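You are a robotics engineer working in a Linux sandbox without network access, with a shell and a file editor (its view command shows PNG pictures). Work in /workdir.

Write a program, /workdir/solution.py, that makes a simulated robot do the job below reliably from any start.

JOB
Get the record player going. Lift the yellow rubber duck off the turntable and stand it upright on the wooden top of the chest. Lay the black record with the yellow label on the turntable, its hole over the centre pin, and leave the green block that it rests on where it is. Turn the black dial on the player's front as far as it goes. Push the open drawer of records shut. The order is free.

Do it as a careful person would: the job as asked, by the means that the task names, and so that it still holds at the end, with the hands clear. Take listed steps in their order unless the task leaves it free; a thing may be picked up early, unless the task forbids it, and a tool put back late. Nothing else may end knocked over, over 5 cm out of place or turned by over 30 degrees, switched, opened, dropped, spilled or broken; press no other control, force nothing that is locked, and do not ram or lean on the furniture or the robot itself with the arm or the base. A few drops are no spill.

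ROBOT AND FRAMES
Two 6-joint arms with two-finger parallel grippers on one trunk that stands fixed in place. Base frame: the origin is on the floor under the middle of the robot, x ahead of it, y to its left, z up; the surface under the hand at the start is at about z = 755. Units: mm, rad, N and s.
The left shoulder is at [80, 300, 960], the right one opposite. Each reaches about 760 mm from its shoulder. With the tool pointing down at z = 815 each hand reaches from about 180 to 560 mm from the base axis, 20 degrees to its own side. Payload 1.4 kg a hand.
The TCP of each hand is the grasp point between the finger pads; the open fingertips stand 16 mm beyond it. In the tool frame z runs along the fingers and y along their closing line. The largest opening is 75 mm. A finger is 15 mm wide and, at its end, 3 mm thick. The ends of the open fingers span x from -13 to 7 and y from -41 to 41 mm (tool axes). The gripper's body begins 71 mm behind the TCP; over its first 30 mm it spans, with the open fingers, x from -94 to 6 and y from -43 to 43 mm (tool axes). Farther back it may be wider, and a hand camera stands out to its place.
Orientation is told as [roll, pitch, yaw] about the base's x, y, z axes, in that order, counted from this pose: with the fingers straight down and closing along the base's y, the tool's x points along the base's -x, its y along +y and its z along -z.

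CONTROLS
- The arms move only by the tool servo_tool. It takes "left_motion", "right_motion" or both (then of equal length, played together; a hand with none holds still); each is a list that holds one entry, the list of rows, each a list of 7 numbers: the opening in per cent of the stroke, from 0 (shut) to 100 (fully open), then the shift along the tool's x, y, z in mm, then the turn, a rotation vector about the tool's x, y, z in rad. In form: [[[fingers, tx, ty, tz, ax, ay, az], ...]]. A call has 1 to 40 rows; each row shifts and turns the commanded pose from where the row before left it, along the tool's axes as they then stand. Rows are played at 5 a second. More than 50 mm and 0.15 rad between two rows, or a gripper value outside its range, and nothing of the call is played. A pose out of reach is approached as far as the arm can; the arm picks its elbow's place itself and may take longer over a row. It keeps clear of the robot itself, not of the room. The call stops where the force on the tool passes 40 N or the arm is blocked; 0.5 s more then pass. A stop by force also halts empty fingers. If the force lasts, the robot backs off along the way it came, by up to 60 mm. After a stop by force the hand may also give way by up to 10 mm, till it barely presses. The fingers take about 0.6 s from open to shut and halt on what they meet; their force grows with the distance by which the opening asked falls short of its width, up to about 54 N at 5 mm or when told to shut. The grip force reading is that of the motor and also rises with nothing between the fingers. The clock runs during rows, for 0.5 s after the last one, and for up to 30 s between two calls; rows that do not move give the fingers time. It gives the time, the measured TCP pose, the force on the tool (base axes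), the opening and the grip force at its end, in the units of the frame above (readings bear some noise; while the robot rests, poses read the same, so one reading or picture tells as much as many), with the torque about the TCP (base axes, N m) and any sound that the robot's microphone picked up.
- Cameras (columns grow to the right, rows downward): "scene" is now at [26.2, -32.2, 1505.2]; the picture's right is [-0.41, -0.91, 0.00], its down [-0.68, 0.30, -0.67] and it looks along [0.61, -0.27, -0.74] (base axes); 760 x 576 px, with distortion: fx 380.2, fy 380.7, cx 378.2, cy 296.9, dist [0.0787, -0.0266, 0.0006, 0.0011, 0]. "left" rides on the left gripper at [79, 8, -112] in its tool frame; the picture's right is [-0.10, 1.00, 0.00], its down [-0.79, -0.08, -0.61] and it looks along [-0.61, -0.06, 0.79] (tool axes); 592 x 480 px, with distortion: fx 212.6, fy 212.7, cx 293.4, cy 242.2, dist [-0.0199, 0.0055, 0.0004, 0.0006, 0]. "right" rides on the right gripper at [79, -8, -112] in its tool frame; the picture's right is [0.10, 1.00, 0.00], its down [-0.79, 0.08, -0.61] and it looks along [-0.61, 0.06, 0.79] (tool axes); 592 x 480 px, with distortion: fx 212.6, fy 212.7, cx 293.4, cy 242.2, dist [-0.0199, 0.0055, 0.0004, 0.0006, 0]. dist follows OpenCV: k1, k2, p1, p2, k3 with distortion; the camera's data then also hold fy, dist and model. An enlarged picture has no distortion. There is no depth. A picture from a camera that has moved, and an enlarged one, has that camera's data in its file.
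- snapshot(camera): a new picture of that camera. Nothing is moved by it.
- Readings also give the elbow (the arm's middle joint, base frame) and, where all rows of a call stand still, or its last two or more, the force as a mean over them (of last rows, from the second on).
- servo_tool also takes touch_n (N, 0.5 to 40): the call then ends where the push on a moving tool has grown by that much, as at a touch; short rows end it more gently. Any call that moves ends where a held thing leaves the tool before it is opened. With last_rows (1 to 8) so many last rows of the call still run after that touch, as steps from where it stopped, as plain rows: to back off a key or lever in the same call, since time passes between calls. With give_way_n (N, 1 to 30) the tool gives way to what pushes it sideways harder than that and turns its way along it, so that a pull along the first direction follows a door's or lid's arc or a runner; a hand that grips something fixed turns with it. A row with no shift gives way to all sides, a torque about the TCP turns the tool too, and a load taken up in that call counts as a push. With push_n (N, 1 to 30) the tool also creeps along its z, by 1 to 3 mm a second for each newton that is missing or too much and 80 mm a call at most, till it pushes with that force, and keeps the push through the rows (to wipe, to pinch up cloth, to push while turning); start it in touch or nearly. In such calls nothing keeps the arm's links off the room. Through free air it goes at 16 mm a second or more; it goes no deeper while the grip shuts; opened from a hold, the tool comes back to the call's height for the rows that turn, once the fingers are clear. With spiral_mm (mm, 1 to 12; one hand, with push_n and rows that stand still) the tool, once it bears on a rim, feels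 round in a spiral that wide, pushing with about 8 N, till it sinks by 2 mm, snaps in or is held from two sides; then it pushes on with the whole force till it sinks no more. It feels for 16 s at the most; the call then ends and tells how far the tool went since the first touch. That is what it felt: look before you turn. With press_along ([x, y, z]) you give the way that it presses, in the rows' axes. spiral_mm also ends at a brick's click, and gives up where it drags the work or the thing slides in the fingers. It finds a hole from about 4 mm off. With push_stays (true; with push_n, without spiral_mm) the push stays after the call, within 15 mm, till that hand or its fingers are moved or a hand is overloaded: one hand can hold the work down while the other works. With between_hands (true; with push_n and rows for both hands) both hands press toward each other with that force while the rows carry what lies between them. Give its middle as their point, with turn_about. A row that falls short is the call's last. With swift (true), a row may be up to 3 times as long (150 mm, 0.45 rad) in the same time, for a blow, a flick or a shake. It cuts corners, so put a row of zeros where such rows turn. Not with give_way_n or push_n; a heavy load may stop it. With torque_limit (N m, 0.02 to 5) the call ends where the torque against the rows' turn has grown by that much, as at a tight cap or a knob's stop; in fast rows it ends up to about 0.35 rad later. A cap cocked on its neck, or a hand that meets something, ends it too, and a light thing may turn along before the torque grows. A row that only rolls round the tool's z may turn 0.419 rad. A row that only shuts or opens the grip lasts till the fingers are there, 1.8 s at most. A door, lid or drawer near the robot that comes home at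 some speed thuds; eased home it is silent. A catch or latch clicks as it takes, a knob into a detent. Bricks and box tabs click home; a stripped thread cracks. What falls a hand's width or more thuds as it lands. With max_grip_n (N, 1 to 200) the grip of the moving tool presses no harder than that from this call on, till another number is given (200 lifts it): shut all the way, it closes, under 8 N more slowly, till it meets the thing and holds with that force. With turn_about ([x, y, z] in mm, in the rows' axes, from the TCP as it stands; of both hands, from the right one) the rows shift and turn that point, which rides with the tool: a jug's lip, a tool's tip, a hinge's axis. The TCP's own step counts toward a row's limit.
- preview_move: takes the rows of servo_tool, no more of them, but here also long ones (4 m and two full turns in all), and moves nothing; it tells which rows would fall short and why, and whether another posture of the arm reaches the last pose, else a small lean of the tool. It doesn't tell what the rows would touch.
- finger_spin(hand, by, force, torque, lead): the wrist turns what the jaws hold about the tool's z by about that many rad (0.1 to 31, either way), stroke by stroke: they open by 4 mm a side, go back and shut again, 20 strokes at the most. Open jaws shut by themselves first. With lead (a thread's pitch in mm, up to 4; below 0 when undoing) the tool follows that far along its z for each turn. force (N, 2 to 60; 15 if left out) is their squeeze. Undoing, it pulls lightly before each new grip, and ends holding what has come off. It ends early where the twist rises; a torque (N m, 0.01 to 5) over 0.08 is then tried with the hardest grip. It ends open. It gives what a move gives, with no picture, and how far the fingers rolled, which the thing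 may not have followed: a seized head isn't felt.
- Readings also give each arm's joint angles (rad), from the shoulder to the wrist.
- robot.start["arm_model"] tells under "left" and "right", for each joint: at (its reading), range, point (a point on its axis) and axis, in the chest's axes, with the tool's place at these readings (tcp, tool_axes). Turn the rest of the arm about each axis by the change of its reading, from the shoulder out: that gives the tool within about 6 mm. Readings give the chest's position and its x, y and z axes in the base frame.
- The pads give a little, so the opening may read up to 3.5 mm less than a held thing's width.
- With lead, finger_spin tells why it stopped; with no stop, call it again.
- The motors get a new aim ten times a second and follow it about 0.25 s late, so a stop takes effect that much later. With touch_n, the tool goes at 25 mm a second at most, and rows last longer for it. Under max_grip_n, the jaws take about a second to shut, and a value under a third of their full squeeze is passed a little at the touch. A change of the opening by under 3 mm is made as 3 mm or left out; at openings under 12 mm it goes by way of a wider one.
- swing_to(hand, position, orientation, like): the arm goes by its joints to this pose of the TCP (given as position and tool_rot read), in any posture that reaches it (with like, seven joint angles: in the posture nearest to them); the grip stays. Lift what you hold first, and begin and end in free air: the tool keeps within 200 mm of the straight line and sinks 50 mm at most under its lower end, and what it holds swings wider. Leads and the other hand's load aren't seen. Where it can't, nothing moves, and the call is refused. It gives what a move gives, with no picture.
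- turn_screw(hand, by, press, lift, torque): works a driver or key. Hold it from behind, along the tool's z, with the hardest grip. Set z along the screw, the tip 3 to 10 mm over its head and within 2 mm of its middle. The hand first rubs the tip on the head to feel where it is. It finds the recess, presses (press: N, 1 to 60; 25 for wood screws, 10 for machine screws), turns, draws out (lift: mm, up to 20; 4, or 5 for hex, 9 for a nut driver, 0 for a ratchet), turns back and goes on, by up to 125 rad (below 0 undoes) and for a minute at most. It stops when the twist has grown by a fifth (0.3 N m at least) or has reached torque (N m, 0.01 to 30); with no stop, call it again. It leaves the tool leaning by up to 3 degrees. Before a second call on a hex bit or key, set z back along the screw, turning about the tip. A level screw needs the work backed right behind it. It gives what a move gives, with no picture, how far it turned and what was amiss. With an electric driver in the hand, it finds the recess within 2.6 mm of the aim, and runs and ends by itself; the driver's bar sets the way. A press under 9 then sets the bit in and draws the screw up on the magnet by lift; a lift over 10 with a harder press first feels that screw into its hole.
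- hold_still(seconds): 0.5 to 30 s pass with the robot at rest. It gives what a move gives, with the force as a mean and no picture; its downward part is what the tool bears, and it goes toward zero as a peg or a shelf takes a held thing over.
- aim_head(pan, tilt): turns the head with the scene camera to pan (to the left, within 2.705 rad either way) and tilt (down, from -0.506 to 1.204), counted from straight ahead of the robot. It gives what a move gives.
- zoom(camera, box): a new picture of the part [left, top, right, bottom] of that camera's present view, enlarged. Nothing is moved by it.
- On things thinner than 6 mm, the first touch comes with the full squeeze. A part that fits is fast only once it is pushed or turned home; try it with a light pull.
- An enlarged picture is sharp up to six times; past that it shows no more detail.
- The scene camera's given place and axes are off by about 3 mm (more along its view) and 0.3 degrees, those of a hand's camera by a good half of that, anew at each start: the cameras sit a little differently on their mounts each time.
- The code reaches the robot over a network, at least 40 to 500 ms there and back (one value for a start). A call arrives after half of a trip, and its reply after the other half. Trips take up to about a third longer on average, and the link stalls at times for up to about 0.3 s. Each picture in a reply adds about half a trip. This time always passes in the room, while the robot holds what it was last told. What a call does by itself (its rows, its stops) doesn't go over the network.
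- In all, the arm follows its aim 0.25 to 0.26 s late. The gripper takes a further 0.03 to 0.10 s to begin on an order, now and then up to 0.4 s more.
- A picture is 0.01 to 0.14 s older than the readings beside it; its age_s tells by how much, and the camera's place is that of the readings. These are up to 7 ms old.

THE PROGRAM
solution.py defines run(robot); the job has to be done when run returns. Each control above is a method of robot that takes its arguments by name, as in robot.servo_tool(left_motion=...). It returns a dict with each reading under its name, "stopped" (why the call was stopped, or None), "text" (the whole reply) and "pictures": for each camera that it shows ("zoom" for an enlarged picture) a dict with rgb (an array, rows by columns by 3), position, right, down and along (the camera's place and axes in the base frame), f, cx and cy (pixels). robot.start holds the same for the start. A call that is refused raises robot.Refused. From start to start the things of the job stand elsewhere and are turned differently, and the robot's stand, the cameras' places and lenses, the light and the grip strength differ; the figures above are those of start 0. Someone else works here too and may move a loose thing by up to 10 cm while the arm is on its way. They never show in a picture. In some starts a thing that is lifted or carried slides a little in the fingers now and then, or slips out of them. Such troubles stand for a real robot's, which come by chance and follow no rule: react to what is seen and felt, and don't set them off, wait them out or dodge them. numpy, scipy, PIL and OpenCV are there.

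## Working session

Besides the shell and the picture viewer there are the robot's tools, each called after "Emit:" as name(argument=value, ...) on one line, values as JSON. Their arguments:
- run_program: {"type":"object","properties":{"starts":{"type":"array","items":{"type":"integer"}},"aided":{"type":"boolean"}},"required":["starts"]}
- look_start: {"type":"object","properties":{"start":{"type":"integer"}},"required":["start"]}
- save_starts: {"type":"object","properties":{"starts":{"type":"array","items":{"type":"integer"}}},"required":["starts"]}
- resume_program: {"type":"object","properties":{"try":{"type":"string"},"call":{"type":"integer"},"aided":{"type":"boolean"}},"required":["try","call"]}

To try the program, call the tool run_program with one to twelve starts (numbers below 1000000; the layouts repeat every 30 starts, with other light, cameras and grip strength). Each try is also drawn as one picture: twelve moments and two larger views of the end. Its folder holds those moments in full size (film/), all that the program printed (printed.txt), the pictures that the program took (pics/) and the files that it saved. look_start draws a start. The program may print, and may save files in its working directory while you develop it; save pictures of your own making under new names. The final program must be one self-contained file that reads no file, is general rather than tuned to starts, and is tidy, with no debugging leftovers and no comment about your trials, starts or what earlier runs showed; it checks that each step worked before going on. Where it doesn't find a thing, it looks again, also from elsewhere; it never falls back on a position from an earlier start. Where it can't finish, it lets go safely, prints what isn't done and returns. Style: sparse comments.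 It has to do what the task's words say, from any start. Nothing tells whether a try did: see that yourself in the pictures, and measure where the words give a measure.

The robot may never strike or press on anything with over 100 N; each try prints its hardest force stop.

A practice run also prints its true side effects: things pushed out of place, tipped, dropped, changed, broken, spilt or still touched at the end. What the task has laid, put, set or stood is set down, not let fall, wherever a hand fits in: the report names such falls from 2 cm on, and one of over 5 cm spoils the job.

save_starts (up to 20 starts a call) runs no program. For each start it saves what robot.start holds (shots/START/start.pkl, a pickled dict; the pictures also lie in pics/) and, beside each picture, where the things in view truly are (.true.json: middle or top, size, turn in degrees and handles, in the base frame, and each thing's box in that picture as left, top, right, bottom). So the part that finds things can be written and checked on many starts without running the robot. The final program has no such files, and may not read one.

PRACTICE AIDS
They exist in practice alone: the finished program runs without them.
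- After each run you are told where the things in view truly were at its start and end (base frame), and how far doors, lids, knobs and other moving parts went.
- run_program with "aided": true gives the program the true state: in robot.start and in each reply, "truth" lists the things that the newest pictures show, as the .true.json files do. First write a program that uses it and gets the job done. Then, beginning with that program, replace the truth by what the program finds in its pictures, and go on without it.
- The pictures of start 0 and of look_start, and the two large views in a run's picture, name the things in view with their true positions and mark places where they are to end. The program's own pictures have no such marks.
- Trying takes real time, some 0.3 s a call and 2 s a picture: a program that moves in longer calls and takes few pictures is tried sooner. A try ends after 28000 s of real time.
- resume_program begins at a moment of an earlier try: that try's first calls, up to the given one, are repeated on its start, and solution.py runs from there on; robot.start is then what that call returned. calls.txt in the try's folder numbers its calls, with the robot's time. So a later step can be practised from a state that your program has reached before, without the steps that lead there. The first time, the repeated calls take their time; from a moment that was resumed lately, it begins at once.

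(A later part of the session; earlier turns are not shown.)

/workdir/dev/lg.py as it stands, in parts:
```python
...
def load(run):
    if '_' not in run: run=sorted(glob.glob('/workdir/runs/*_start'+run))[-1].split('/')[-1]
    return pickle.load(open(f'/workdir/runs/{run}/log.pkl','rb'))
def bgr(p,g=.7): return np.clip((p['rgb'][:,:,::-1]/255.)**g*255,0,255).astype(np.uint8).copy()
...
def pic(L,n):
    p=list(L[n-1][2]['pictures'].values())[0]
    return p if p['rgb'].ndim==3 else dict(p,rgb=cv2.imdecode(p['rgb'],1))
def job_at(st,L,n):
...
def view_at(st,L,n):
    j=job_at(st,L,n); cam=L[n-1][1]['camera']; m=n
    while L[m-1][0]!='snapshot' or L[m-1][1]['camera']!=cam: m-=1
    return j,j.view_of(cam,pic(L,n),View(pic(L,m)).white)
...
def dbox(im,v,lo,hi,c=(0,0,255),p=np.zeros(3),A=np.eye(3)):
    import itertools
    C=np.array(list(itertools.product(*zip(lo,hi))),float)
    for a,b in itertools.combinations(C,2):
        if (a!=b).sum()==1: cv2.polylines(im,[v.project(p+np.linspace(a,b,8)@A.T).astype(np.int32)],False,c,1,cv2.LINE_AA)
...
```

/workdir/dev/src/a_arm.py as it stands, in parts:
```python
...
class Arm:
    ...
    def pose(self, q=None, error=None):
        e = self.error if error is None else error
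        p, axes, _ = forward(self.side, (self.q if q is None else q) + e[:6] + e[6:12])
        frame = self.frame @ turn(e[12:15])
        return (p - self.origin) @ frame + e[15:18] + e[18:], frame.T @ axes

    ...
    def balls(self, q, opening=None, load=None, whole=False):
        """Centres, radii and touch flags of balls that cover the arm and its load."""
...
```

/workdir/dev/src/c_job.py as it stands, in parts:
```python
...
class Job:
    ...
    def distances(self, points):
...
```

```bash
cd /workdir/dev; sed -n 360,700p src/c_job.py; cat hook.py; cat mk.sh; cat sh.sh; cat lg.py
```

```text
        axes = turn(np.outer(swing, UP)) @ turn(np.outer(tip, unit(np.cross(UP, axes[:, 2])))) @ axes
        p = np.stack([x, y, 15 * np.sin(tip) - foot @ up], 1)
        merit = self.rate([(p, axes), (p - 50 * axes[..., 2] + 20 * UP, axes)], ('chest',), opening=60)
        merit -= 80 * tip + 4 * np.abs(swing) + 0.06 * np.hypot(x - 330, y - 140)
        if self.record is not None:
            merit -= 2 * np.maximum(185 - np.linalg.norm((p - self.record)[:, :2], axis=1), 0)
        i = self.best(merit, 'a free place for the duck')
        return p[i], axes[i]

    def pick_duck(self):
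        arm = self.arm
        for _ in range(3):
            if self.duck is None or floor_under(self.duck) < MAT or self.duck_grasps()[1].max() > 5:
                break
            self.wheel_duck()
            self.survey()
        if self.duck is None:
            raise Hitch('the duck is not in sight')
        arm.grip(STROKE)
        self.reach_for_duck()
        arm.grip(0, max_grip_n=20)
        if not LEAST_WIDTH['duck'] < arm.width < 60:
            raise Hitch('the fingers missed the duck')
        p, axes = arm.pose()
        parts = self.duck + DUCK[:, :3] @ turn(self.duck_yaw * UP).T
        arm.load = np.c_[(parts - p) @ axes, [30, 21, 20]]
        self.held, self.hold, self.duck = 'duck', ((self.duck - p) @ axes, UP @ axes), None
        arm.line(p + 45 * UP - 10 * axes[:, 2])

    def move_duck(self):
        arm = self.arm
        if not self.held:
            self.pick_duck()
        self.check_hold()
        p, axes = self.duck_spot()
        self.go(p + 40 * UP, axes, gap=22)
        self.check_hold()
        arm.line(p + 8 * UP, axes, step=8, within=4)
        arm.line(p - 5 * UP, axes, step=4)
        self.check_hold()
        self.held, self.duck, arm.load = None, p + axes @ self.hold[0], None
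        arm.grip(66, rows=3)
        arm.line(p - 65 * axes[:, 2] + 25 * UP)

    # ------------------------------------------------------------ the record

    def record_grasps(self, heading, pitch, roll, bias):
        """Poses that pinch the rim; bias is the angle from the fingers to the record's centre."""
        axes = tool_axes(heading, pitch, roll)
        inward = np.cos(bias)[:, None] * axes[..., 2] + np.sin(bias)[:, None] * axes[..., 0]
        tilt = np.arccos(np.abs(axes[:, 2, 1]))
        p = self.record + np.outer(40 * np.tan(tilt), UP) - 74 * inward
        outside = p - 45 * unit(inward * FLAT)
        merit = self.rate([(outside, axes), (p, axes), (p + 30 * UP, axes)], ('record',), opening=50)
        return p, outside, axes, merit - 90 * tilt - 600 * np.maximum(tilt - rad(11), 0)

    def record_rests(self, heading, pitch, roll, hold):
        """Poses that lean the record's far rim on the mat; hold is its centre in tool axes."""
        axes = tool_axes(heading, pitch, roll)
        tilt = np.arccos(np.abs(axes[:, 2, 1]))
        p = np.outer(MAT + 1 + RECORD * np.sin(tilt), UP) - (axes @ hold[..., None])[..., 0]
        p[:, 2] = np.maximum(p[:, 2], MAT + 8)
        merit = self.rate([(p + 35 * UP, axes), (p, axes), (p + 45 * unit(p * FLAT), axes)],
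                          ('turntable', 'player'), enough=12, opening=30, load=NO_LOAD)
        return p, axes, merit - 120 * tilt

    def plan_record(self):
        sides, biases = combinations([-np.pi / 2, np.pi / 2], rad(np.arange(-30, 61, 15)))
        plans = []
        for side, bias in zip(sides, biases):
            heading, pitch, lean = combinations(rad(np.arange(20, 240, 3)), rad(np.arange(2, 14, 1.5)), rad([-4, 0, 4]))
            p, outside, axes, merit = self.record_grasps(heading, pitch, side + lean, bias + 0 * lean)
            rests = self.record_rests(heading, pitch, side + lean, 74 * np.array([np.sin(bias), 0, np.cos(bias)]))[2]
            i = merit.argmax()
            plans.append((merit[i] + rests.max() - 8 * abs(bias - 0.2), side, bias, heading[i], outside[i], axes[i]))
        return plans[self.best(np.array([plan[0] for plan in plans]), 'the record')][1:]

    def sight_record(self):
        """Tells whether the record is still where it was."""
        view, _ = self.sight_player()
        heights = (None, self.record[2])
        share, centre, normal = find_label(self.enlarge('right', view, self.record, 85), heights)
        if share < 0.5:
            share, centre, normal = find_label(view, heights)
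        if share < 0.4 or normal[2] < np.cos(rad(12)):
            raise Hitch('the record is not where it was')
        moved = np.linalg.norm(centre - self.record)
        self.record = self.block = centre
        return moved < 20

    def pick_record(self):
        arm = self.arm
        for _ in range(4):
            side, bias, heading, outside, axes = self.plan_record()
            arm.grip(STROKE)
            self.go(outside + 45 * UP, axes)
            if self.sight_record():
                break
        else:
            raise Hitch('the record does not stay in its place')
        swing, pitch, lean, shift = combinations(rad(np.arange(-15, 16, 1.5)), rad(np.arange(2, 14, 1.)),
                                                 rad([-4, -2, 0, 2, 4]), rad([-8, 0, 8]))
        choice = np.array([heading + swing, pitch, side + lean, bias + shift])
        merit = self.record_grasps(*choice)[3] - 20 * np.abs(swing) - 20 * np.abs(shift)
        choice = choice[:, [self.best(merit, 'the record')]]
        p, outside, axes, _ = (part[0] for part in self.record_grasps(*choice))
        gap = 127 * np.tan(np.arccos(abs(axes[2, 1]))) + 13
        arm.grip(np.clip(2 * gap, 40, STROKE))
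        sink = max(gap - STROKE / 2, 0) * UP
        arm.line(outside + 12 * UP, axes, within=3)
        if not self.sight_record():
            raise Hitch('the record is not where it was')
        p, outside, axes, _ = (part[0] for part in self.record_grasps(*choice))
        arm.line(outside - sink, axes, step=8, within=3)
        arm.line(p - sink, axes, step=8, within=2.5)
        hold = (self.record - arm.pose()[0]) @ arm.pose()[1] * [1, 0, 1]
        arm.grip(0, rows=6, max_grip_n=200)
        arm.load = np.c_[hold + ring(RECORD - 2, 0, 1, 16)[:, 0, [0, 2, 1]], np.full(16, 4)]
        self.held, self.hold, self.record = 'record', hold, None
        self.check_hold()
        arm.line(p + 30 * UP, step=8)
        arm.line(p + 70 * UP)

    def show_record(self, p, axes):
        """Carries the record to where the head camera sees its label, as near to this pose as can be."""
        x, y, z, swing = combinations(np.arange(0, 361, 30), np.arange(-60, 91, 30), [0, 40, 80], rad(np.arange(-45, 76, 15)))
        centre = p + axes @ self.hold + np.stack([x, y, z], 1)
        turned = turn(np.outer(swing, UP)) @ axes
        places = centre - turned @ self.hold
        q = self.arm.solve(places, turned)[0]
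        seen = np.clip(self.sight_gaps(q, centre[:, None] + ring(LABEL, 0, 1, 8)[:, 0]), -10, 10).sum(1)
        merit = self.rate([(places, turned)]) + 0.6 * (seen - 80) - 15 * np.linalg.norm(q - self.arm.solve(p, axes)[0], axis=1)
        i = self.best(merit, 'the turntable')
        self.go(places[i], turned[i], gap=25)

    def sight_hold(self):
        """Corrects the held record's centre, in tool axes, by the head camera."""
        self.check_hold()
        self.sight_player()
        p, axes = self.arm.pose()
        guess, normal = p + axes @ self.hold, axes[:, 1] * np.sign(axes[2, 1])
        view = self.enlarge('scene', self.look('scene'), guess, 90)
        share, centre, _ = fit_label(view, guess, variances(.02, .02, .001, 10, 10, 1), turn(np.cross(UP, normal)))
        if share > 0.35:
            self.hold = (centre - p) @ axes

    def place_record(self):
        arm = self.arm
        side = np.pi / 2 * np.sign(arm.pose()[1][2, 1])
        heading, pitch, lean = combinations(rad(np.arange(20, 240, 2)), rad(np.arange(2, 14, 1.)), rad([-4, -2, 0, 2, 4]))
        p, axes, merit = self.record_rests(heading, pitch, side + lean, self.hold)
        i = self.best(merit, 'the turntable')
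        self.show_record(p[i] + 50 * UP, axes[i])
        self.sight_hold()
        p, axes, merit = self.record_rests(heading, pitch, side + lean, self.hold)
        i = self.best(merit - 30 * np.abs(heading - heading[i]), 'the turntable')
        self.go(p[i] + 50 * UP, axes[i], gap=25)
        arm.line(p[i] + 20 * UP, axes[i], within=3)
        self.sight_hold()
        p, axes, _ = (part[0] for part in self.record_rests(heading[[i]], pitch[[i]], side + lean[[i]], self.hold))
        p = p + self.offset
        arm.line(p + 10 * UP, axes, step=5, within=2)
        arm.line(p, axes, step=4, within=3)
        p, axes = arm.pose()
        self.held, arm.load = None, None
        arm.grip(np.clip(2 * (p[2] + 16 * axes[2, 2] - MAT - 5), 14, 44), rows=6)
        self.look('right')
        away = -unit(axes @ self.hold * FLAT)
        arm.line(p + 45 * away, axes, step=6)
        self.record = (MAT + 1) * UP
        arm.line(p + 55 * away + 40 * UP, axes)

    def lay_record(self):
        if not self.held:
            if self.record is None:
                raise Hitch('the record is not in sight')
            if floor_under(self.record) == MAT:
                return self.seat_record()
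            self.pick_record()
        self.place_record()

    def seat_record(self):
        raise Hitch('not seated')

    # ------------------------------------------------------------ the drawer and the dial

    def shut_drawer(self):
        arm = self.arm
        x, z, swing, pitch, roll = combinations([70., 110., 150.], [-150., -120., -90.], rad(np.arange(-45, 61, 15)),
                                                rad(np.arange(10, 56, 7.5)), rad(np.arange(-180, 180, 30)))
        axes = tool_axes(np.pi / 2 + swing, pitch, roll)
        shut = np.stack([x, 0 * x + DRAWER_FRONT, z], 1) - 16 * axes[..., 2]
        before = shut - (self.drawer + 35) * BACK
        merit = self.rate([(before, axes), (shut - self.drawer * BACK, axes)], ('drawer',), opening=0)
        gap, self.drawer = self.drawer, 0.
        merit += self.rate([(shut - gap * BACK, axes), (shut + 10 * BACK, axes)], ('drawer', 'chest'), 15, opening=0)
        self.drawer = gap
        i = self.best(merit - 20 * np.abs(swing) - 10 * pitch - 0.05 * x + 0.05 * z, 'the drawer')
        shut, axes = shut[i], axes[i]
        arm.grip(0, max_grip_n=20)
        self.go(before[i], axes)
        stopped = arm.line(shut - 12 * BACK, axes, step=7, may_stop=True)
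        left = []
        while not stopped and len(left) < 26 and arm.force[1] > -34:
            off = shut - arm.pose()[0]
            left.append(off[1])
            if len(left) > 3 and left[-1] < 8 and left[-4] - left[-1] < 4:
                break
            stopped = arm.urge(np.clip(0.5 * off[1], 5, 14) * BACK + 0.2 * off * [1, 0, 1], np.clip(off[1] / 12, 1.5, 4))
        self.drawer = 10 + max(shut[1] - arm.pose()[0][1], 0)
        arm.line(shut - (50 + self.drawer) * BACK, axes)

    def sight_dial(self):
        angle = dial_angle(self.enlarge('right', self.sight_player()[0], DIAL, 40))
        self.dial = self.dial if angle is None else angle
        return self.dial_turned()

    def turn_dial(self):
        """One stroke: all the way and a little past the stop, or part of it where the wrist has no room."""
        arm = self.arm
        need, tilts = DIAL_STOP + rad(16) - self.dial, rad(np.arange(-60, 61, 7.5))
        sweep, roll, first, last = combinations(sorted({need, min(need, rad(42))}),
                                                self.dial + rad(np.arange(-180, 180, 10)), tilts, tilts)

        def poses(done, back=0., i=slice(None)):
            tilt = first[i] + done * (last[i] - first[i])
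            axes = turn(np.multiply.outer(roll[i] + done * sweep[i], BACK)) @ tool_axes(np.pi / 2, tilt, 0)
            return DIAL + (5 - back) * BACK - axes @ [-1, 0, 9], axes

        def merits():
            stages = [poses(0, 45)] + [poses(done) for done in np.linspace(0, 1, 5)] + [poses(1, 35)]
            merit = self.rate(stages, ('dial', 'player'), 18, opening=40) - 30 * (need - sweep)
            return merit - 25 * np.abs(last - first) - 15 * (first ** 2 + last ** 2) - 14 * np.abs(np.sin(roll - roll[0]))

        i = self.best(merits(), 'the dial')
        arm.grip(46)
        self.go(*poses(0, 50, i))
        self.sight_player()
        i = self.best(merits() - 30 * angle_between(poses(0, 0, i)[1], poses(0)[1]), 'the dial')
        arm.line(*poses(0, 32, i), within=3)
        if self.sight_dial():
            return
        arm.line(*poses(0, 24, i), step=6, within=2)
        arm.line(*poses(0, 2, i), step=6, within=3)
        arm.urge(4 * BACK)
        arm.grip(0, max_grip_n=25)
        for k in range(4):
            arm.trace(*poses((k + np.linspace(0.2, 1, 5)) / 4, -3, i), step=12, may_stop=True)
        arm.grip(44, rows=3)
        arm.line(*poses(1, 40, i), step=8)
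        self.sight_dial()

    # ------------------------------------------------------------ the whole

    def drawer_shut(self):
        return self.drawer <= 4

    def duck_placed(self):
        return self.duck is not None and floor_under(self.duck) == 0

    def record_seated(self):
        return self.record is not None and np.hypot(*self.record[:2]) < 3.5 and self.record_normal[2] > np.cos(rad(2.5))

    def dial_turned(self):
        return self.dial > DIAL_STOP - rad(2.5)

    def open_steps(self):
        steps = [(self.shut_drawer, self.drawer_shut, 'the drawer is not shut'),
                 (self.move_duck, self.duck_placed, 'the duck does not stand on the chest'),
                 (self.lay_record, self.record_seated, 'the record is not on the pin'),
                 (self.turn_dial, self.dial_turned, 'the dial is not at its stop')]
        return {step: complaint for step, done, complaint in steps if not done()}

    def next_step(self, tries):
        """The record needs a bare platter, and the dial, which sets it spinning, comes last."""
        if self.held:
            steps = [self.move_duck if self.held == 'duck' else self.lay_record]
        else:
            steps = list(self.open_steps())
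        barred = []
        if self.duck is not None and floor_under(self.duck) == MAT:
            barred = [self.lay_record, self.turn_dial]
        return next((step for step in steps if tries[step] < self.limit and step not in barred), None)

    def recover(self):
        arm = self.arm
        with suppress(Hitch):
            self.check_hold()
        with suppress(Hitch):
            if not self.held and arm.opening == 0 and arm.width > 0.5:
                arm.grip(min(arm.width + 25, STROKE), rows=3)
            self.back_off()

    def work(self):
        self.locate_player()
        self.survey()
        self.block = self.record
        self.calibrate()
        tries = Counter()
        while step := self.next_step(tries):
            tries[step] += 1
            for action in (step, self.survey):
                try:
                    if action == step or not self.held:
                        action()
                except Hitch as hitch:
                    print(f'Hitch: {hitch}.')
                    self.recover()


def run(robot):
    job = Job(robot)
    try:
        job.work()
    except Hitch as hitch:
        print(f'Stopped: {hitch}.')
    complaints = job.open_steps().values()
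    print('Not done: ' + '; '.join(complaints) + '.' if complaints else 'Done.')

# ---- dev only
import pickle as _pk, time as _time, sys as _sys
np.set_printoptions(precision=1,suppress=True,linewidth=220)
_LOG=[]; _J=[]; _TF=[]; _TR={}
_d=np.degrees
_LAY={('music chest top','top'):(230,58,0),('record player','centre'):(40,0,42.4),('tone arm pivot','centre'):(155,85,99),('record player dial','centre'):(145,-145.7,40),('turntable','top'):(0,0,84),('cards drawer','handles'):(446,-180.6,-124.2)}
def _truth(out):
    if 'truth' not in out: return ''
    T={}
    for t in out['truth']: T.setdefault(t['name'],{}).update(t)
    if not _TF:
        K=[(v,np.ravel(T[n][k])) for (n,k),v in _LAY.items() if k in T.get(n,{})]
        if len(K)<3: return ''
        A=np.array([k[0] for k in K]);B=np.array([k[1] for k in K]); a=A-A.mean(0); b=B-B.mean(0)
        R=turn(UP*np.arctan2((a[:,0]*b[:,1]-a[:,1]*b[:,0]).sum(),(a[:,:2]*b[:,:2]).sum())); _TF.extend([B.mean(0)-R@A.mean(0),R])
    s=''
    for n,t in T.items():
        if n in('rubber duck','valse record','block of soap'): v='%s y%.0f t%s'%(np.round((t['centre']-_TF[0])@_TF[1]).astype(int),(t['yaw']-_d(np.arctan2(_TF[1][1,0],_TF[1][0,0]))+180)%360-180,t['tilt'])
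        elif n in('records drawer','record player dial','tone arm pivot'): v='%.0f'%t['now']
        else: continue
        if _TR.get(n)!=v: _TR[n]=v; s+=' TRUE %s %s'%(n.split()[-1],v)
    return s
def _pack(out):
    o=dict(out)
    if o.get('pictures'): o['pictures']={k:dict(p,rgb=cv2.imencode('.png',p['rgb'])[1]) for k,p in o['pictures'].items()}
    return o
class _Spy:
    def __init__(s,r): s.r=r; s.start=r.start; s.Refused=r.Refused; s.n=0; print(_truth(r.start))
    def __getattr__(s,k):
        def f(**kw):
            out=getattr(s.r,k)(**kw); s.n+=1
            fr=_sys._getframe(1); names=[]
            while fr and len(names)<7: names.append(fr.f_code.co_name); fr=fr.f_back
            tag='<'.join(n for n in names if n not in ('send','g','run','_run','follow','trace','<module>','look','enlarge','_run_code','work'))
            a=_J[0].arm
            _LOG.append((k,kw,_pack(out),tag,dict(origin=a.origin,frame=a.frame,error=a.error,doubt=a.doubt,load=a.load,**{n:getattr(_J[0],n) for n in('duck','duck_yaw','record','block','drawer')},eye=_J[0].eye_fit and (_J[0].eye_fit.x,_J[0].eye_fit.pivot))))
            if k=='servo_tool' and 'right_motion' in kw:
                old=a.reply; a.reply=out; p,R=a.pose(); q=a.q; a.reply=old
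                print('  #%d t%.0f'%(s.n,out['time_s']),tag[:30],len(kw['right_motion'][0]),'p',p,'F',np.round(np.array(out['right_contact_force'])@a.frame).astype(int),'T',np.round(np.array(out['right_torque'])@a.frame*100).astype(int),'w',out['right_width'],round(out['right_grasp_force']),'q',np.round(q*100).astype(int),out['stopped'] or '',[l for l in out['text'].split('\n') if 'sound' in l.lower() or 'short' in l or 'heard' in l] or '')
            elif k in('snapshot','zoom'): print('  #%d'%s.n,k,kw['camera'],tag[:30],_truth(out))
            return out
        return f
def _wrap(owner,name,show):
    f=getattr(owner,name,None) if not isinstance(owner,dict) else owner.get(name)
    if f is None: return
    def g(*a,**k):
        t=_time.process_time(); r=f(*a,**k); t=_time.process_time()-t; s=show(a,r)
        if s or t>1: print(name,s,'[%.1fs]'%t if t>1 else '')
        return r
    if isinstance(owner,dict): owner[name]=g
    else: setattr(owner,name,g)
def _ax(R): return 'az %.0f pitch %.0f yz %.1f'%(_d(np.arctan2(R[1,2],R[0,2])),_d(np.arcsin(-R[2,2])),_d(np.arcsin(R[2,1])))
_G=globals()
_wrap(_G,'find_label',lambda a,r:'%.2f %s n %s'%(r[0],r[1],_d(r[2][:2])))
_wrap(_G,'fit_label',lambda a,r:'%.2f %s n %s'%(r[0],r[1],_d(r[2][:2])) if len(a)>3 else '')
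_wrap(_G,'find_duck',lambda a,r:'%.2f %s %.0f'%(r[0],r[1],_d(r[2])))
_wrap(_G,'fit_duck',lambda a,r:'%.2f %s %.0f'%(r[0],r[1],_d(r[2])) if a[2][0]!=15 else '')
_wrap(_G,'drawer_gap',lambda a,r:str(r))
_wrap(_G,'dial_angle',lambda a,r:str(r and _d(r)))
_wrap(Arm,'learn',lambda a,r:'%s %s'%(np.round(a[0].error[:15]*1e3).astype(int),a[0].error[15:]))
_wrap(Job,'survey',lambda a,r:'duck %s %.0f record %s n %s drawer %.1f'%(a[0].duck,_d(a[0].duck_yaw),a[0].record,_d(a[0].record_normal[:2]),a[0].drawer))
_wrap(Job,'sight_duck',lambda a,r:'' if r else 'MOVED')
_wrap(Job,'sight_record',lambda a,r:'' if r else 'MOVED')
_wrap(Job,'sight_hold',lambda a,r:str(a[0].hold))
_wrap(Job,'duck_grasps',lambda a,r:'%.0f'%r[1].max())
_wrap(Arm,'anchor',lambda a,r:str(np.round((a[0].q-a[0].aim)*1e3)))
Job.offset=np.zeros(3); Job.limit=3
_wrap(Job,'duck_spot',lambda a,r:'%s %s'%(r[0],_ax(r[1])))
_wrap(Job,'plan_record',lambda a,r:'side %.0f bias %.0f %s'%(_d(r[0]),_d(r[1]),_ax(r[4])))
_wrap(Job,'go',lambda a,r:'%s %s'%(a[1],_ax(a[2])))
_wrap(Job,'route',lambda a,r:'')
_wrap(_G,'fit_player',lambda a,f:'' if len(a)>3 else '%.0f/%d %s %s strain %.0f'%(f.support,f.seen,_d(f.x[:3]),f.x[3:],f.strain(f.x)))
_b=Job.best
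Job.best=staticmethod(lambda m,w:(print('best',w,'%.0f'%m.max()),_b(m,w))[1])
_i=Job.__init__
def _init(s,r): _i(s,r); _J.append(s)
Job.__init__=_init
_run=run
def run(robot):
    import contextlib
    with open('dev.txt','w') as f, contextlib.redirect_stdout(f):
        try: _run(_Spy(robot))
        finally: _pk.dump((robot.start,_LOG),open('log.pkl','wb'))
    print(''.join(l for l in open('dev.txt') if 'MOVED' in l or l[0].isupper())[:600])
#!/bin/bash
cd /workdir/dev; cat src/a_arm.py src/b_see.py src/c_job.py > main.py; cat main.py "$@" > ../solution.py
#!/bin/bash
# sh.sh RUN from to : compact log between call numbers
f=$(ls -d /workdir/runs/*_start$1 2>/dev/null | tail -1)/dev.txt; [ -d /workdir/runs/$1 ] && f=/workdir/runs/$1/dev.txt
awk -v a=$2 -v b=$3 '/^  #/{n=substr($1,2)+0} n>=a&&n<=b' $f | grep -v "^learn" | sed -E 's/ q \[[^]]*\]//; s/ +/ /g; s/\[ /[/g; s/<_run.*main//; s/ t[0-9]+ / /' | cut -c1-${4:-150}
import pickle,sys,glob
exec(open('/workdir/dev/main.py').read())
np.set_printoptions(precision=1,suppress=True,linewidth=200); d=np.degrees
def load(run):
    if '_' not in run: run=sorted(glob.glob('/workdir/runs/*_start'+run))[-1].split('/')[-1]
    return pickle.load(open(f'/workdir/runs/{run}/log.pkl','rb'))
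def bgr(p,g=.7): return np.clip((p['rgb'][:,:,::-1]/255.)**g*255,0,255).astype(np.uint8).copy()
def tile(ims,cols,w,out='/workdir/dev/t.jpg'):
    h=int(w*.8); ims=[cv2.resize(i,(w,h),interpolation=cv2.INTER_AREA) for i in ims]
    while len(ims)%cols: ims.append(ims[0]*0)
    cv2.imwrite(out,np.vstack([np.hstack(ims[i:i+cols]) for i in range(0,len(ims),cols)]))
def pic(L,n):
    p=list(L[n-1][2]['pictures'].values())[0]
    return p if p['rgb'].ndim==3 else dict(p,rgb=cv2.imdecode(p['rgb'],1))
def job_at(st,L,n):
    class R: start=st
    j=Job(R); S=L[n-1][4]
    for a in (j.arm,j.spare):
        a.origin,a.frame=S['origin'],S['frame']; a.reply=([st]+[l[2] for l in L[:n] if 'right_width' in l[2]])[-1]
    j.arm.error,j.arm.doubt,j.arm.load=S['error'],S['doubt'],S['load']; j.arm.opening=j.arm.width
    for k in ('duck','duck_yaw','record','block','drawer'): setattr(j,k,S[k])
    if S['eye']: j.eye_fit=EdgeFit(None,None,None,None,S['eye'][1],np.eye(6)); j.eye_fit.x=S['eye'][0]
    return j
def view_at(st,L,n):
    j=job_at(st,L,n); cam=L[n-1][1]['camera']; m=n
    while L[m-1][0]!='snapshot' or L[m-1][1]['camera']!=cam: m-=1
    return j,j.view_of(cam,pic(L,n),View(pic(L,m)).white)
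def draw(p,fit):
    im=bgr(p); im[...,0]=np.where(fit.free<.5,np.minimum(im[...,0].astype(int)+60,255),im[...,0])
    P,uv,t,n=fit.visible(fit.x); off,tr=fit.offsets(uv,t,n,2)
    for u,k in zip(uv,tr*np.exp(-.5*off**2)): cv2.circle(im,tuple(np.round(u*8).astype(int)),10,(0,255,0) if k>.4 else (0,0,255),-1,cv2.LINE_AA,3)
    return im
def dbox(im,v,lo,hi,c=(0,0,255),p=np.zeros(3),A=np.eye(3)):
    import itertools
    C=np.array(list(itertools.product(*zip(lo,hi))),float)
    for a,b in itertools.combinations(C,2):
        if (a!=b).sum()==1: cv2.polylines(im,[v.project(p+np.linspace(a,b,8)@A.T).astype(np.int32)],False,c,1,cv2.LINE_AA)
def dballs(im,v,C,R,c=(0,255,0)):
    for x,r in zip(C,R):
        dd=(x-v.position)@v.axes[:,2]
        if dd>r: cv2.circle(im,tuple(int(k) for k in v.project(x)),int(v.focal[0]*r/dd),c,1,cv2.LINE_AA)
if __name__=='__main__':
    st,L=load(sys.argv[1]); tile([bgr(pic(L,int(n))) for n in sys.argv[4:]],int(sys.argv[2]),int(sys.argv[3]))
```

```bash
cd /workdir/dev; cat > r1.py <<'E'
import sys
from lg import *
st,L=load(sys.argv[1])
last={}
for n,l in enumerate([(0,0,st,'start')]+L):
    for t in l[2].get('truth',[]):
        if 'now' in t and last.get(t['name'])!=round(t['now']):
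            last[t['name']]=round(t['now']); print(n,l[3][:40],t['name'],t['now'], t.get('range',''))
E
python r1.py 31; ls ../runs | tail -12; python - <<'E'
import sys; sys.path.insert(0,'/workdir/dev')
from lg import *
st,L=load('31')
for t in st['truth']:
    if 'arm' in t['name']: print(t)
E
```

```text
0 start record player dial 0.0 
0 start records drawer 70.0 
3 park<survey tone arm -13.6 
3 park<survey cards drawer 0.0 
3 park<survey tone arm pivot 0.0 
9 overview<calibrate turntable -0.0 
16 go<shut_drawer candles drawer 0.0 
18 line<shut_drawer records drawer 32.4 
18 line<shut_drawer batteries drawer 0.0 
19 urge<shut_drawer records drawer 19.7 
20 urge<shut_drawer records drawer -0.0 
34 line<wheel_duck<pick_duck<move_duck tone arm 0.0 
35 line<wheel_duck<pick_duck<move_duck turntable 2.7 
36 wheel_duck<pick_duck<move_duck turntable 51.1 
37 line<wheel_duck<pick_duck<move_duck turntable 48.9 
47 line<wheel_duck<pick_duck<move_duck turntable 49.7 
59 line<wheel_duck<pick_duck<move_duck turntable 50.7 
61 line<wheel_duck<pick_duck<move_duck turntable 49.5 
78 grip<pick_duck<move_duck turntable 47.9 
80 go<move_duck maps drawer 0.0 
123 grip<place_record<lay_record turntable 50.9 
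125 line<place_record<lay_record turntable 47.9 
148 turn_dial record player dial 19.8 
149 turn_dial record player dial 38.7 
149 turn_dial turntable 148.2 
150 turn_dial record player dial 57.3 
150 turn_dial turntable 846.1 
151 turn_dial record player dial 60.0 
151 turn_dial turntable 1546.3 
152 grip<turn_dial turntable 2023.8 
153 line<turn_dial turntable 2449.6 
154 sight_player<sight_dial<turn_dial turntable 2460.4 
155 sight_dial<turn_dial turntable 2520.1 
156 park<survey turntable 4371.1 
157 scan<survey turntable 4384.6 
158 scan<survey turntable 4425.3 
159 scan<survey turntable 4628.4 
160 scan<survey turntable 4777.4 
161 grip<turn_dial turntable 5451.6 
162 go<turn_dial turntable 7124.3 
163 sight_player<turn_dial turntable 7135.1 
164 line<turn_dial turntable 7587.0 
165 sight_player<sight_dial<turn_dial turntable 7600.5 
166 sight_dial<turn_dial turntable 7657.3 
167 line<turn_dial turntable 7960.3 
168 line<turn_dial turntable 8328.2 
169 settle<line<turn_dial turntable 8587.8 
170 settle<line<turn_dial turntable 8796.1 
171 settle<line<turn_dial turntable 9001.6 
172 settle<line<turn_dial turntable 9204.4 
173 urge<turn_dial turntable 9412.7 
174 grip<turn_dial turntable 9888.6 
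175 turn_dial turntable 10310.3 
176 turn_dial turntable 10734.8 
177 turn_dial turntable 11153.8 
178 turn_dial turntable 11575.5 
179 grip<turn_dial turntable 11945.8 
180 line<turn_dial turntable 12364.7 
181 sight_player<sight_dial<turn_dial turntable 12378.2 
182 sight_dial<turn_dial turntable 12429.6 
183 park<survey turntable 14250.9 
184 scan<survey turntable 14264.4 
185 scan<survey turntable 14302.2 
186 scan<survey turntable 14491.4 
187 scan<survey turntable 14653.5 
011_start7
011_start9
012_start30
012_start31
012_start32
012_start33
012_start34
012_start35
012_start40
012_start41
012_start45
012_start48
```

```bash
cd /workdir/dev; ./sh.sh 31 22 80 170; python - <<'E'
import sys; sys.path.insert(0,'/workdir/dev')
from lg import *
st,L=load('31')
for n in (3,33,34,35):
  for t in L[n-1][2].get('truth',[]):
    if 'arm' in t['name']: print(n,t)
E
```

```text
 #22 urge<shut_drawer 4 p [118.6 -180.4 -96.2] F [-2 -10 -5] T [-1 3 -7] w 0.6 0 
 #23 urge<shut_drawer 4 p [118.7 -180.2 -96.5] F [0 -10 -4] T [-2 4 -10] w 0.6 0 
 #24 line<shut_drawer 6 p [115.9 -240.7 -83.1] F [8 2 5] T [-1 4 11] w 0.6 0 
 #25 park<survey 29 p [284.7 86. 320.6] F [-5 6 2] T [5 -8 -2] w 0.6 0 
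 #26 snapshot scene scan<survey TRUE drawer -0
 #27 zoom scene scan<survey 
fit_player 294/327 [0. -0. -0.] [0. 0. -0.] strain 0 
find_label 0.84 [338.1 -58.7 61.3] n [0.1 0.4] 
 #28 zoom scene scan<survey 
find_label 0.93 [339.4 -59. 60.5] n [-0.1 -0.1] 
find_duck 0.84 [46.8 5.8 84.7] 122 
 #29 zoom scene scan<survey 
fit_duck 0.91 [45.7 6.8 85.2] 121 
 #30 zoom scene scan<survey 
drawer_gap 0.0 
survey duck [45.7 6.8 85.2] 121 record [339.4 -59. 60.5] n [-0.1 -0.1] drawer 0.0 [1.9s]
duck_grasps -5 
best the platter 6
 #31 grip<wheel_duck<pick_duck<move 1 p [285.4 86.8 320.5] F [-4 3 1] T [6 -1 -3] w 0.6 0 
 #32 go<wheel_duck<pick_duck<move_d 20 p [76.2 -50.4 139.7] F [12 -4 0] T [-5 11 -4] w 0.6 0 
go [75. -49.9 139.3] az 155 pitch 40 yz -50.0 
 #33 snapshot right sight_player<wheel_duck<pick_d 
fit_player 102/131 [0. 0.3 -0.1] [-1.4 0.4 2.2] strain 1 
 #34 line<wheel_duck<pick_duck<move 3 p [76.5 -50. 104.4] F [3 -1 1] T [-5 -6 6] w 0.6 0 
 #35 line<wheel_duck<pick_duck<move 5 p [72.3 -50.6 95.7] F [-4 2 2] T [-7 -10 -2] w 0.6 0 
 #36 wheel_duck<pick_duck<move_duck 26 p [11.4 -80.8 96.4] F [7 -2 2] T [4 7 3] w 0.6 0 
 #37 line<wheel_duck<pick_duck<move 9 p [14.4 -83.9 143.6] F [-4 1 0] T [1 -1 -4] w 0.6 0 
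 #38 park<survey<pick_duck<move_duc 32 p [448.5 79.9 218.3] F [-5 7 3] T [4 -7 -5] w 0.6 0 
 #39 snapshot scene scan<survey<pick_duck<move_duc TRUE duck [35 -31 122] y72 t0
 #40 zoom scene scan<survey<pick_duck<move_duc 
fit_player 299/334 [0. -0. -0.] [0. 0. -0.] strain 0 
find_label 0.84 [338.2 -58.7 61.3] n [0.2 0.4] 
 #41 zoom scene scan<survey<pick_duck<move_duc 
find_label 0.93 [339.4 -58.9 60.3] n [-0. -0.2] 
find_duck 0.81 [37.1 -32. 84.8] 85 
 #42 zoom scene scan<survey<pick_duck<move_duc 
fit_duck 0.87 [36.3 -31.5 85.3] 73 
survey duck [36.3 -31.5 85.3] 73 record [339.4 -58.9 60.3] n [-0. -0.2] drawer 0.0 [1.5s]
duck_grasps 4 
best the platter 20
 #43 grip<wheel_duck<pick_duck<move 1 p [448.3 79.9 219.3] F [-2 5 1] T [10 1 3] w 0.6 0 
 #44 go<wheel_duck<pick_duck<move_d 25 p [18.3 -88.8 136.4] F [5 -1 1] T [-6 1 7] w 0.6 0 
go [17.1 -87.9 135.8] az 135 pitch 25 yz 0.0 
 #45 snapshot right sight_player<wheel_duck<pick_d 
fit_player 171/214 [-0. 0.1 -0.1] [-0. -0.1 1.1] strain 0 
 #46 line<wheel_duck<pick_duck<move 3 p [18.8 -89.2 99.9] F [9 -2 3] T [0 -1 2] w 0.6 0 
 #47 line<wheel_duck<pick_duck<move 4 p [12.9 -84.8 96.1] F [14 -3 3] T [1 -2 1] w 0.6 0 
 #48 wheel_duck<pick_duck<move_duck 12 p [8. -86.6 96.5] F [8 -2 2] T [-1 4 5] w 0.6 0 
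 #49 line<wheel_duck<pick_duck<move 7 p [15.1 -88.5 134.5] F [0 0 -3] T [4 5 3] w 0.6 0 
 #50 park<survey<pick_duck<move_duc 16 p [283.9 84.9 318.2] F [-1 0 0] T [0 1 -9] w 0.6 0 
 #51 snapshot scene scan<survey<pick_duck<move_duc 
 #52 zoom scene scan<survey<pick_duck<move_duc 
fit_player 299/334 [0. -0. 0.] [0. 0. -0.] strain 0 
find_label 0.84 [338.2 -58.7 61.3] n [0.2 0.5] 
 #53 zoom scene scan<survey<pick_duck<move_duc 
find_label 0.93 [339.4 -59.2 60.7] n [-0.1 -0.1] 
find_duck 0.82 [37.1 -32.9 84.8] 84 
 #54 zoom scene scan<survey<pick_duck<move_duc 
fit_duck 0.87 [35.9 -32.1 85.3] 72 
survey duck [35.9 -32.1 85.3] 72 record [339.4 -59.2 60.7] n [-0.1 -0.1] drawer 0.0 [1.7s]
duck_grasps 3 
best the platter 20
 #55 grip<wheel_duck<pick_duck<move 1 p [284. 84.9 318.6] F [-2 2 0] T [-1 -6 -4] w 0.6 0 
 #56 go<wheel_duck<pick_duck<move_d 14 p [18.2 -90.6 134.3] F [16 -4 1] T [-1 -3 6] w 0.6 0 
go [17.1 -87.9 135.8] az 135 pitch 25 yz -0.0 
 #57 snapshot right sight_player<wheel_duck<pick_d 
fit_player 170/213 [-0.1 0.1 -0.1] [-0.4 -0.3 0.3] strain 0 
 #58 line<wheel_duck<pick_duck<move 3 p [18.3 -86. 100.4] F [5 -2 3] T [-10 -10 2] w 0.6 0 
 #59 line<wheel_duck<pick_duck<move 4 p [12.2 -85.9 97.4] F [-6 1 3] T [1 -6 -4] w 0.6 0 
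 #60 wheel_duck<pick_duck<move_duck 12 p [9.1 -88. 96.9] F [8 -2 3] T [1 6 1] w 0.6 0 
 #61 line<wheel_duck<pick_duck<move 7 p [14.3 -87.5 138.1] F [-4 2 -1] T [2 5 0] w 0.6 0 
 #62 park<survey<pick_duck<move_duc 16 p [284.2 84.6 317.5] F [-1 -1 -1] T [2 2 -7] w 0.6 0 
 #63 snapshot scene scan<survey<pick_duck<move_duc 
 #64 zoom scene scan<survey<pick_duck<move_duc 
fit_player 300/334 [0. -0. -0.] [0. -0. -0.] strain 0 
find_label 0.85 [338.4 -58.7 61.2] n [0.1 0.4] 
 #65 zoom scene scan<survey<pick_duck<move_duc 
find_label 0.93 [339.4 -59.1 60.6] n [-0.1 -0.1] 
find_duck 0.82 [37.1 -32.8 84.8] 84 
 #66 zoom scene scan<survey<pick_duck<move_duc 
fit_duck 0.87 [35.9 -32.1 85.4] 71 
survey duck [35.9 -32.1 85.4] 71 record [339.4 -59.1 60.6] n [-0.1 -0.1] drawer 0.0 [1.5s]
 #67 grip<pick_duck<move_duck 1 p [285.1 84.6 318.6] F [-3 2 1] T [0 -8 -4] w 75.1 0 
duck_grasps 3 
best the duck 3
 #68 go<reach_for_duck<pick_duck<mo 12 p [84.2 -76.2 203.7] F [2 1 0] T [-2 -4 8] w 75.1 0 
go [84.1 -75. 204. ] az 127 pitch 26 yz 0.0 
 #69 snapshot right sight_player<sight_duck<reach_ 
fit_player 132/181 [-0. -0. -0.2] [1.7 0.2 0.2] strain 0 
fit_duck 0.90 [37.1 -32.3 84.6] 68 
duck_grasps 2 
best the duck 2
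 #70 line<reach_for_duck<pick_duck< 3 p [72.5 -53.7 169.8] F [10 -3 0] T [0 -6 -2] w 75.1 0 
 #71 settle<line<reach_for_duck<pic 1 p [69.8 -55.5 167.5] F [12 -2 0] T [1 2 12] w 75.1 0 
 #72 settle<line<reach_for_duck<pic 1 p [70.4 -53.5 167.1] F [8 -2 0] T [-1 1 9] w 75.1 0 
 #73 settle<line<reach_for_duck<pic 2 p [70.1 -52.1 173. ] F [-12 3 0] T [-1 -5 -6] w 75.1 0 
 #74 settle<line<reach_for_duck<pic 1 p [71.7 -54.8 166. ] F [-3 1 0] T [1 5 1] w 75.1 0 
 #75 snapshot right sight_player<sight_duck<reach_ 
fit_player 144/189 [-0. -0. 0.1] [0. -0.6 0.8] strain 0 
fit_duck 0.92 [37.2 -32.5 84.3] 69 
 #76 line<reach_for_duck<pick_duck< 13 p [44.2 -16.9 139.5] F [7 -3 0] T [1 6 -6] w 75.1 0 
 #77 settle<line<reach_for_duck<pic 1 p [42.4 -19.3 136.8] F [9 -3 -1] T [4 5 -3] w 75.1 0 
 #78 grip<pick_duck<move_duck 1 p [40.7 -20.2 134.1] F [14 -4 0] T [1 13 -1] w 47.0 16 
 #79 line<pick_duck<move_duck 4 p [48.1 -29.1 177.5] F [-5 2 -1] T [1 8 5] w 47.0 16 
best a free place for the duck 28
duck_spot [350. 150. 50.8] az 127 pitch 30 yz 0.6 [1.2s]
 #80 go<move_duck 19 p [353.8 147.8 86.6] F [-1 2 1] T [-11 -8 -11] w 47.0 16 
3 {'name': 'tone arm', 'centre': [667.0, -172.0, 866.0], 'handles': [[633.0, -138.0, 878.0]], 'moves': 'turns', 'axis': [-0.7, -0.71, 0.0], 'pivot': [706.0, -210.0, 856.0], 'now': -13.6, 'shut_open': [-14.0, 0.0]}
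3 {'name': 'tone arm pivot', 'centre': [706.0, -210.0, 851.0], 'handles': [[706.0, -210.0, 856.0]], 'moves': 'turns', 'axis': [0.0, 0.0, -1.0], 'pivot': [706.0, -210.0, 842.0], 'now': 0.0, 'shut_open': [0.0, 36.0]}
33 {'name': 'tone arm', 'centre': [667.0, -172.0, 866.0], 'handles': [[633.0, -138.0, 878.0]], 'moves': 'turns', 'axis': [-0.7, -0.71, 0.0], 'pivot': [706.0, -210.0, 856.0], 'now': -13.6, 'shut_open': [-14.0, 0.0]}
33 {'name': 'tone arm pivot', 'centre': [706.0, -210.0, 851.0], 'handles': [[706.0, -210.0, 856.0]], 'moves': 'turns', 'axis': [0.0, 0.0, -1.0], 'pivot': [706.0, -210.0, 842.0], 'now': 0.0, 'shut_open': [0.0, 36.0]}
34 {'name': 'tone arm', 'centre': [666.0, -172.0, 853.0], 'handles': [[631.0, -137.0, 853.0]], 'moves': 'turns', 'axis': [-0.7, -0.71, 0.0], 'pivot': [706.0, -210.0, 856.0], 'now': 0.0, 'shut_open': [-14.0, 0.0]}
34 {'name': 'tone arm pivot', 'centre': [706.0, -210.0, 851.0], 'handles': [[706.0, -210.0, 856.0]], 'moves': 'turns', 'axis': [0.0, 0.0, -1.0], 'pivot': [706.0, -210.0, 842.0], 'now': 0.0, 'shut_open': [0.0, 36.0]}
35 {'name': 'tone arm', 'centre': [666.0, -172.0, 853.0], 'handles': [[631.0, -137.0, 853.0]], 'moves': 'turns', 'axis': [-0.7, -0.71, 0.0], 'pivot': [706.0, -210.0, 856.0], 'now': 0.0, 'shut_open': [-14.0, 0.0]}
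35 {'name': 'tone arm pivot', 'centre': [706.0, -210.0, 851.0], 'handles': [[706.0, -210.0, 856.0]], 'moves': 'turns', 'axis': [0.0, 0.0, -1.0], 'pivot': [706.0, -210.0, 842.0], 'now': 0.0, 'shut_open': [0.0, 36.0]}
```

```bash
cd /workdir/dev; cat > r2.py <<'E'
from lg import *
st,L=load('31')
for n in (33,34):
    j=job_at(st,L,n); a=j.arm
    C,R,T=a.balls(a.q)
    for k,dd in j.distances(C).items():
        g=dd-R; i=g.argmin()
        if g[i]<40: p,A=a.pose(); print(n,k,round(g[i],1),(C[i]-p)@A,R[i])
print(L[33][2]['pictures'].keys() if L[33][2].get('pictures') else None)
j,v=view_at(st,L,33)
im=bgr(pic(L,33)); dbox(im,v,(145,-81,120),(183,-52,146))
cv2.imwrite('t.jpg',im)
E
python r2.py; ls ../runs/012_start31 ../runs/012_start31/film
```

```text
33 tone arm 8.7 [  1.  37. -76.] 6.0
33 duck 17.3 [ 5.   1.8 12. ] 1.5
34 player 21.7 [ 5.   1.8 12. ] 1.5
34 turntable 9.7 [ 5.   1.8 12. ] 1.5
34 tone arm -3.0 [  1.  37. -76.] 6.0
34 duck 9.9 [ 5.  -1.8 12. ] 1.5
None
../runs/012_start31:
calls.txt
dev.txt
film
film.png
log.pkl
pics
printed.txt
solution.py

../runs/012_start31/film:
00_0s.png
01_23s.png
02_44s.png
03_67s.png
04_96s.png
05_115s.png
06_135s.png
07_164s.png
08_199s.png
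09_234s.png
10_266s.png
11_304s.png
```

```bash
cd /workdir/dev; cat q4.py; cat fake.py | head -80
```

```text
from fake import *
Job.best=staticmethod(_b) if False else Job.best
def setup(n):
    T=truth(n); o,Rp=fit_frame(T); r=Fake(n); j=Job(r); j.arm.origin=j.spare.origin=o; j.arm.frame=j.spare.frame=Rp; j.drawer=0.; j.eye=(np.array(r.start['pictures']['scene']['position'])-o)@Rp
    j.record=j.block=np.array([340,-60,61.]); j.duck=(np.array(T['rubber duck']['centre'])-o)@Rp-[0,0,37.5]; j.duck_yaw=np.radians(T['rubber duck']['yaw'])-np.arctan2(Rp[1,0],Rp[0,0])
    return j
def beside(j,q,targets):
    centres, radii, _ = j.arm.balls(q, whole=True,opening=2,load=np.zeros((0,4)))
    ahead = centres - j.eye; u=unit(targets-j.eye)
    along=ahead@u
    return (np.sqrt(np.maximum((ahead**2).sum(-1)-along**2,0))-radii).min(-1)
if __name__=='__main__':
  for n in ss:
    j=setup(n); print(n,'sh',j.arm.shoulder.round(),'eye',j.eye.round(),end=' '); j.duck=np.array([330,140,0.])
    heading, pitch, lean = combinations(rad(np.arange(20, 240, 3)), rad(np.arange(2, 14, 1.5)), rad([-4, 0, 4]))
    for side in (-np.pi/2,np.pi/2):
        best=[]
        for bias in rad(np.arange(-30,61,15)):
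            g=j.record_grasps(heading,pitch,side+lean,bias+0*lean)[3]
            p,ax,m=j.record_rests(heading,pitch,side+lean,74*np.array([np.sin(bias),0,np.cos(bias)])); i=m.argmax()
            best.append((g.max()+m.max(),g.max(),m.max(),d(bias),d(heading[g.argmax()]),d(heading[i]),d(pitch[i]),beside(j,j.arm.solve(p[i]+20*UP,ax[i])[0],120*UP)))
        print('|',np.round(np.clip(max(best)[1:],-999,999)).astype(int),end=' ')
    print()
from truth import *; import time,sys
exec(open('main.py').read())
np.set_printoptions(precision=1,suppress=True,linewidth=200); d=np.degrees
class Fake:
    class Refused(Exception): pass
    def __init__(s,n):
        s.start=start(n); s.r=dict(s.start); s.rows=0; s.job=None; s.worst={}
        s.c={h:forward(SIDE[h],np.array(s.r[h+'_joint angles'])[[0,1,3,4,5,6]])[:2] for h in SIDE}; s.hold=0
    def servo_tool(s,left_motion=None,right_motion=None,**kw):
        h='left' if left_motion else 'right'; rows=(left_motion or right_motion)[0]; p,R=s.c[h]; s.r=dict(s.r)
        assert 1<=len(rows)<=40
        for r in rows:
            r=np.array(r); assert np.linalg.norm(r[1:4])<=50 and np.linalg.norm(r[4:])<=.15,r
            p=p+R@r[1:4]; R=R@turn(r[4:]); s.rows+=1
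        s.c[h]=p,R; q,sl=inverse(SIDE[h],p,R)
        s.r[h+'_joint angles']=np.insert(q,2,0); w=r[0]*.75
        s.r[h+'_width']=max(w,{20:40,200:1,40:9}.get(kw.get('max_grip_n'),0) if kw.get('max_grip_n') else (s.hold if w==0 else 0)); s.hold=s.r[h+'_width'] if w==0 else 0
        s.r['stopped']=None; s.r['text']=''; s.r['right_contact_force']=[0,0,0]; s.r['right_grasp_force']=20; return s.r
_b=Job.best
Job.best=staticmethod(lambda m,w:(print('[%.0f]'%m.max(),end=''),_b(m,w))[1])
def fake(n,steps):
    T=truth(n); o,Rp=fit_frame(T); r=Fake(n); j=Job(r); j.arm.origin=j.spare.origin=o; j.arm.frame=j.spare.frame=Rp; j.drawer=70.; j.eye=(np.array(r.start['pictures']['scene']['position'])-o)@Rp
    j.record=j.block=np.array([340,-60,61.]); j.duck=(np.array(T['rubber duck']['centre'])-o)@Rp-[0,0,37.5]; j.duck_yaw=np.radians(T['rubber duck']['yaw'])-np.arctan2(Rp[1,0],Rp[0,0])
    j.look=j.enlarge=lambda *a,**k:None; j.sight_player=lambda:(j.arm.learn(np.zeros(6),np.diag([1e6]*3+[1]*3)),True); j.sight_hold=lambda:0; j.offset=0; j.sight_dial=lambda:False; j.sight_duck=j.sight_record=lambda *a:True
    j.survey=lambda:j.park(np.vstack([LANDMARKS,SHELF]),[])
    j.spare.follow([FOLDED]); j.survey(); print(n,'park',j.arm.q,end=' ')
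    for st in steps:
        t=time.time(); r0=r.rows
        try: getattr(j,st)(); j.survey(); print(st,r.rows-r0,'%.0fs'%(time.time()-t),end=' | ')
        except Hitch as h: print(st,'HITCH',h,end=' | '); j.arm.load=None
    print()
if __name__=='__main__':
    for n in [int(a) for a in sys.argv[1:]] or ss: fake(n,['calibrate','shut_drawer','move_duck','lay_record','turn_dial'])
```

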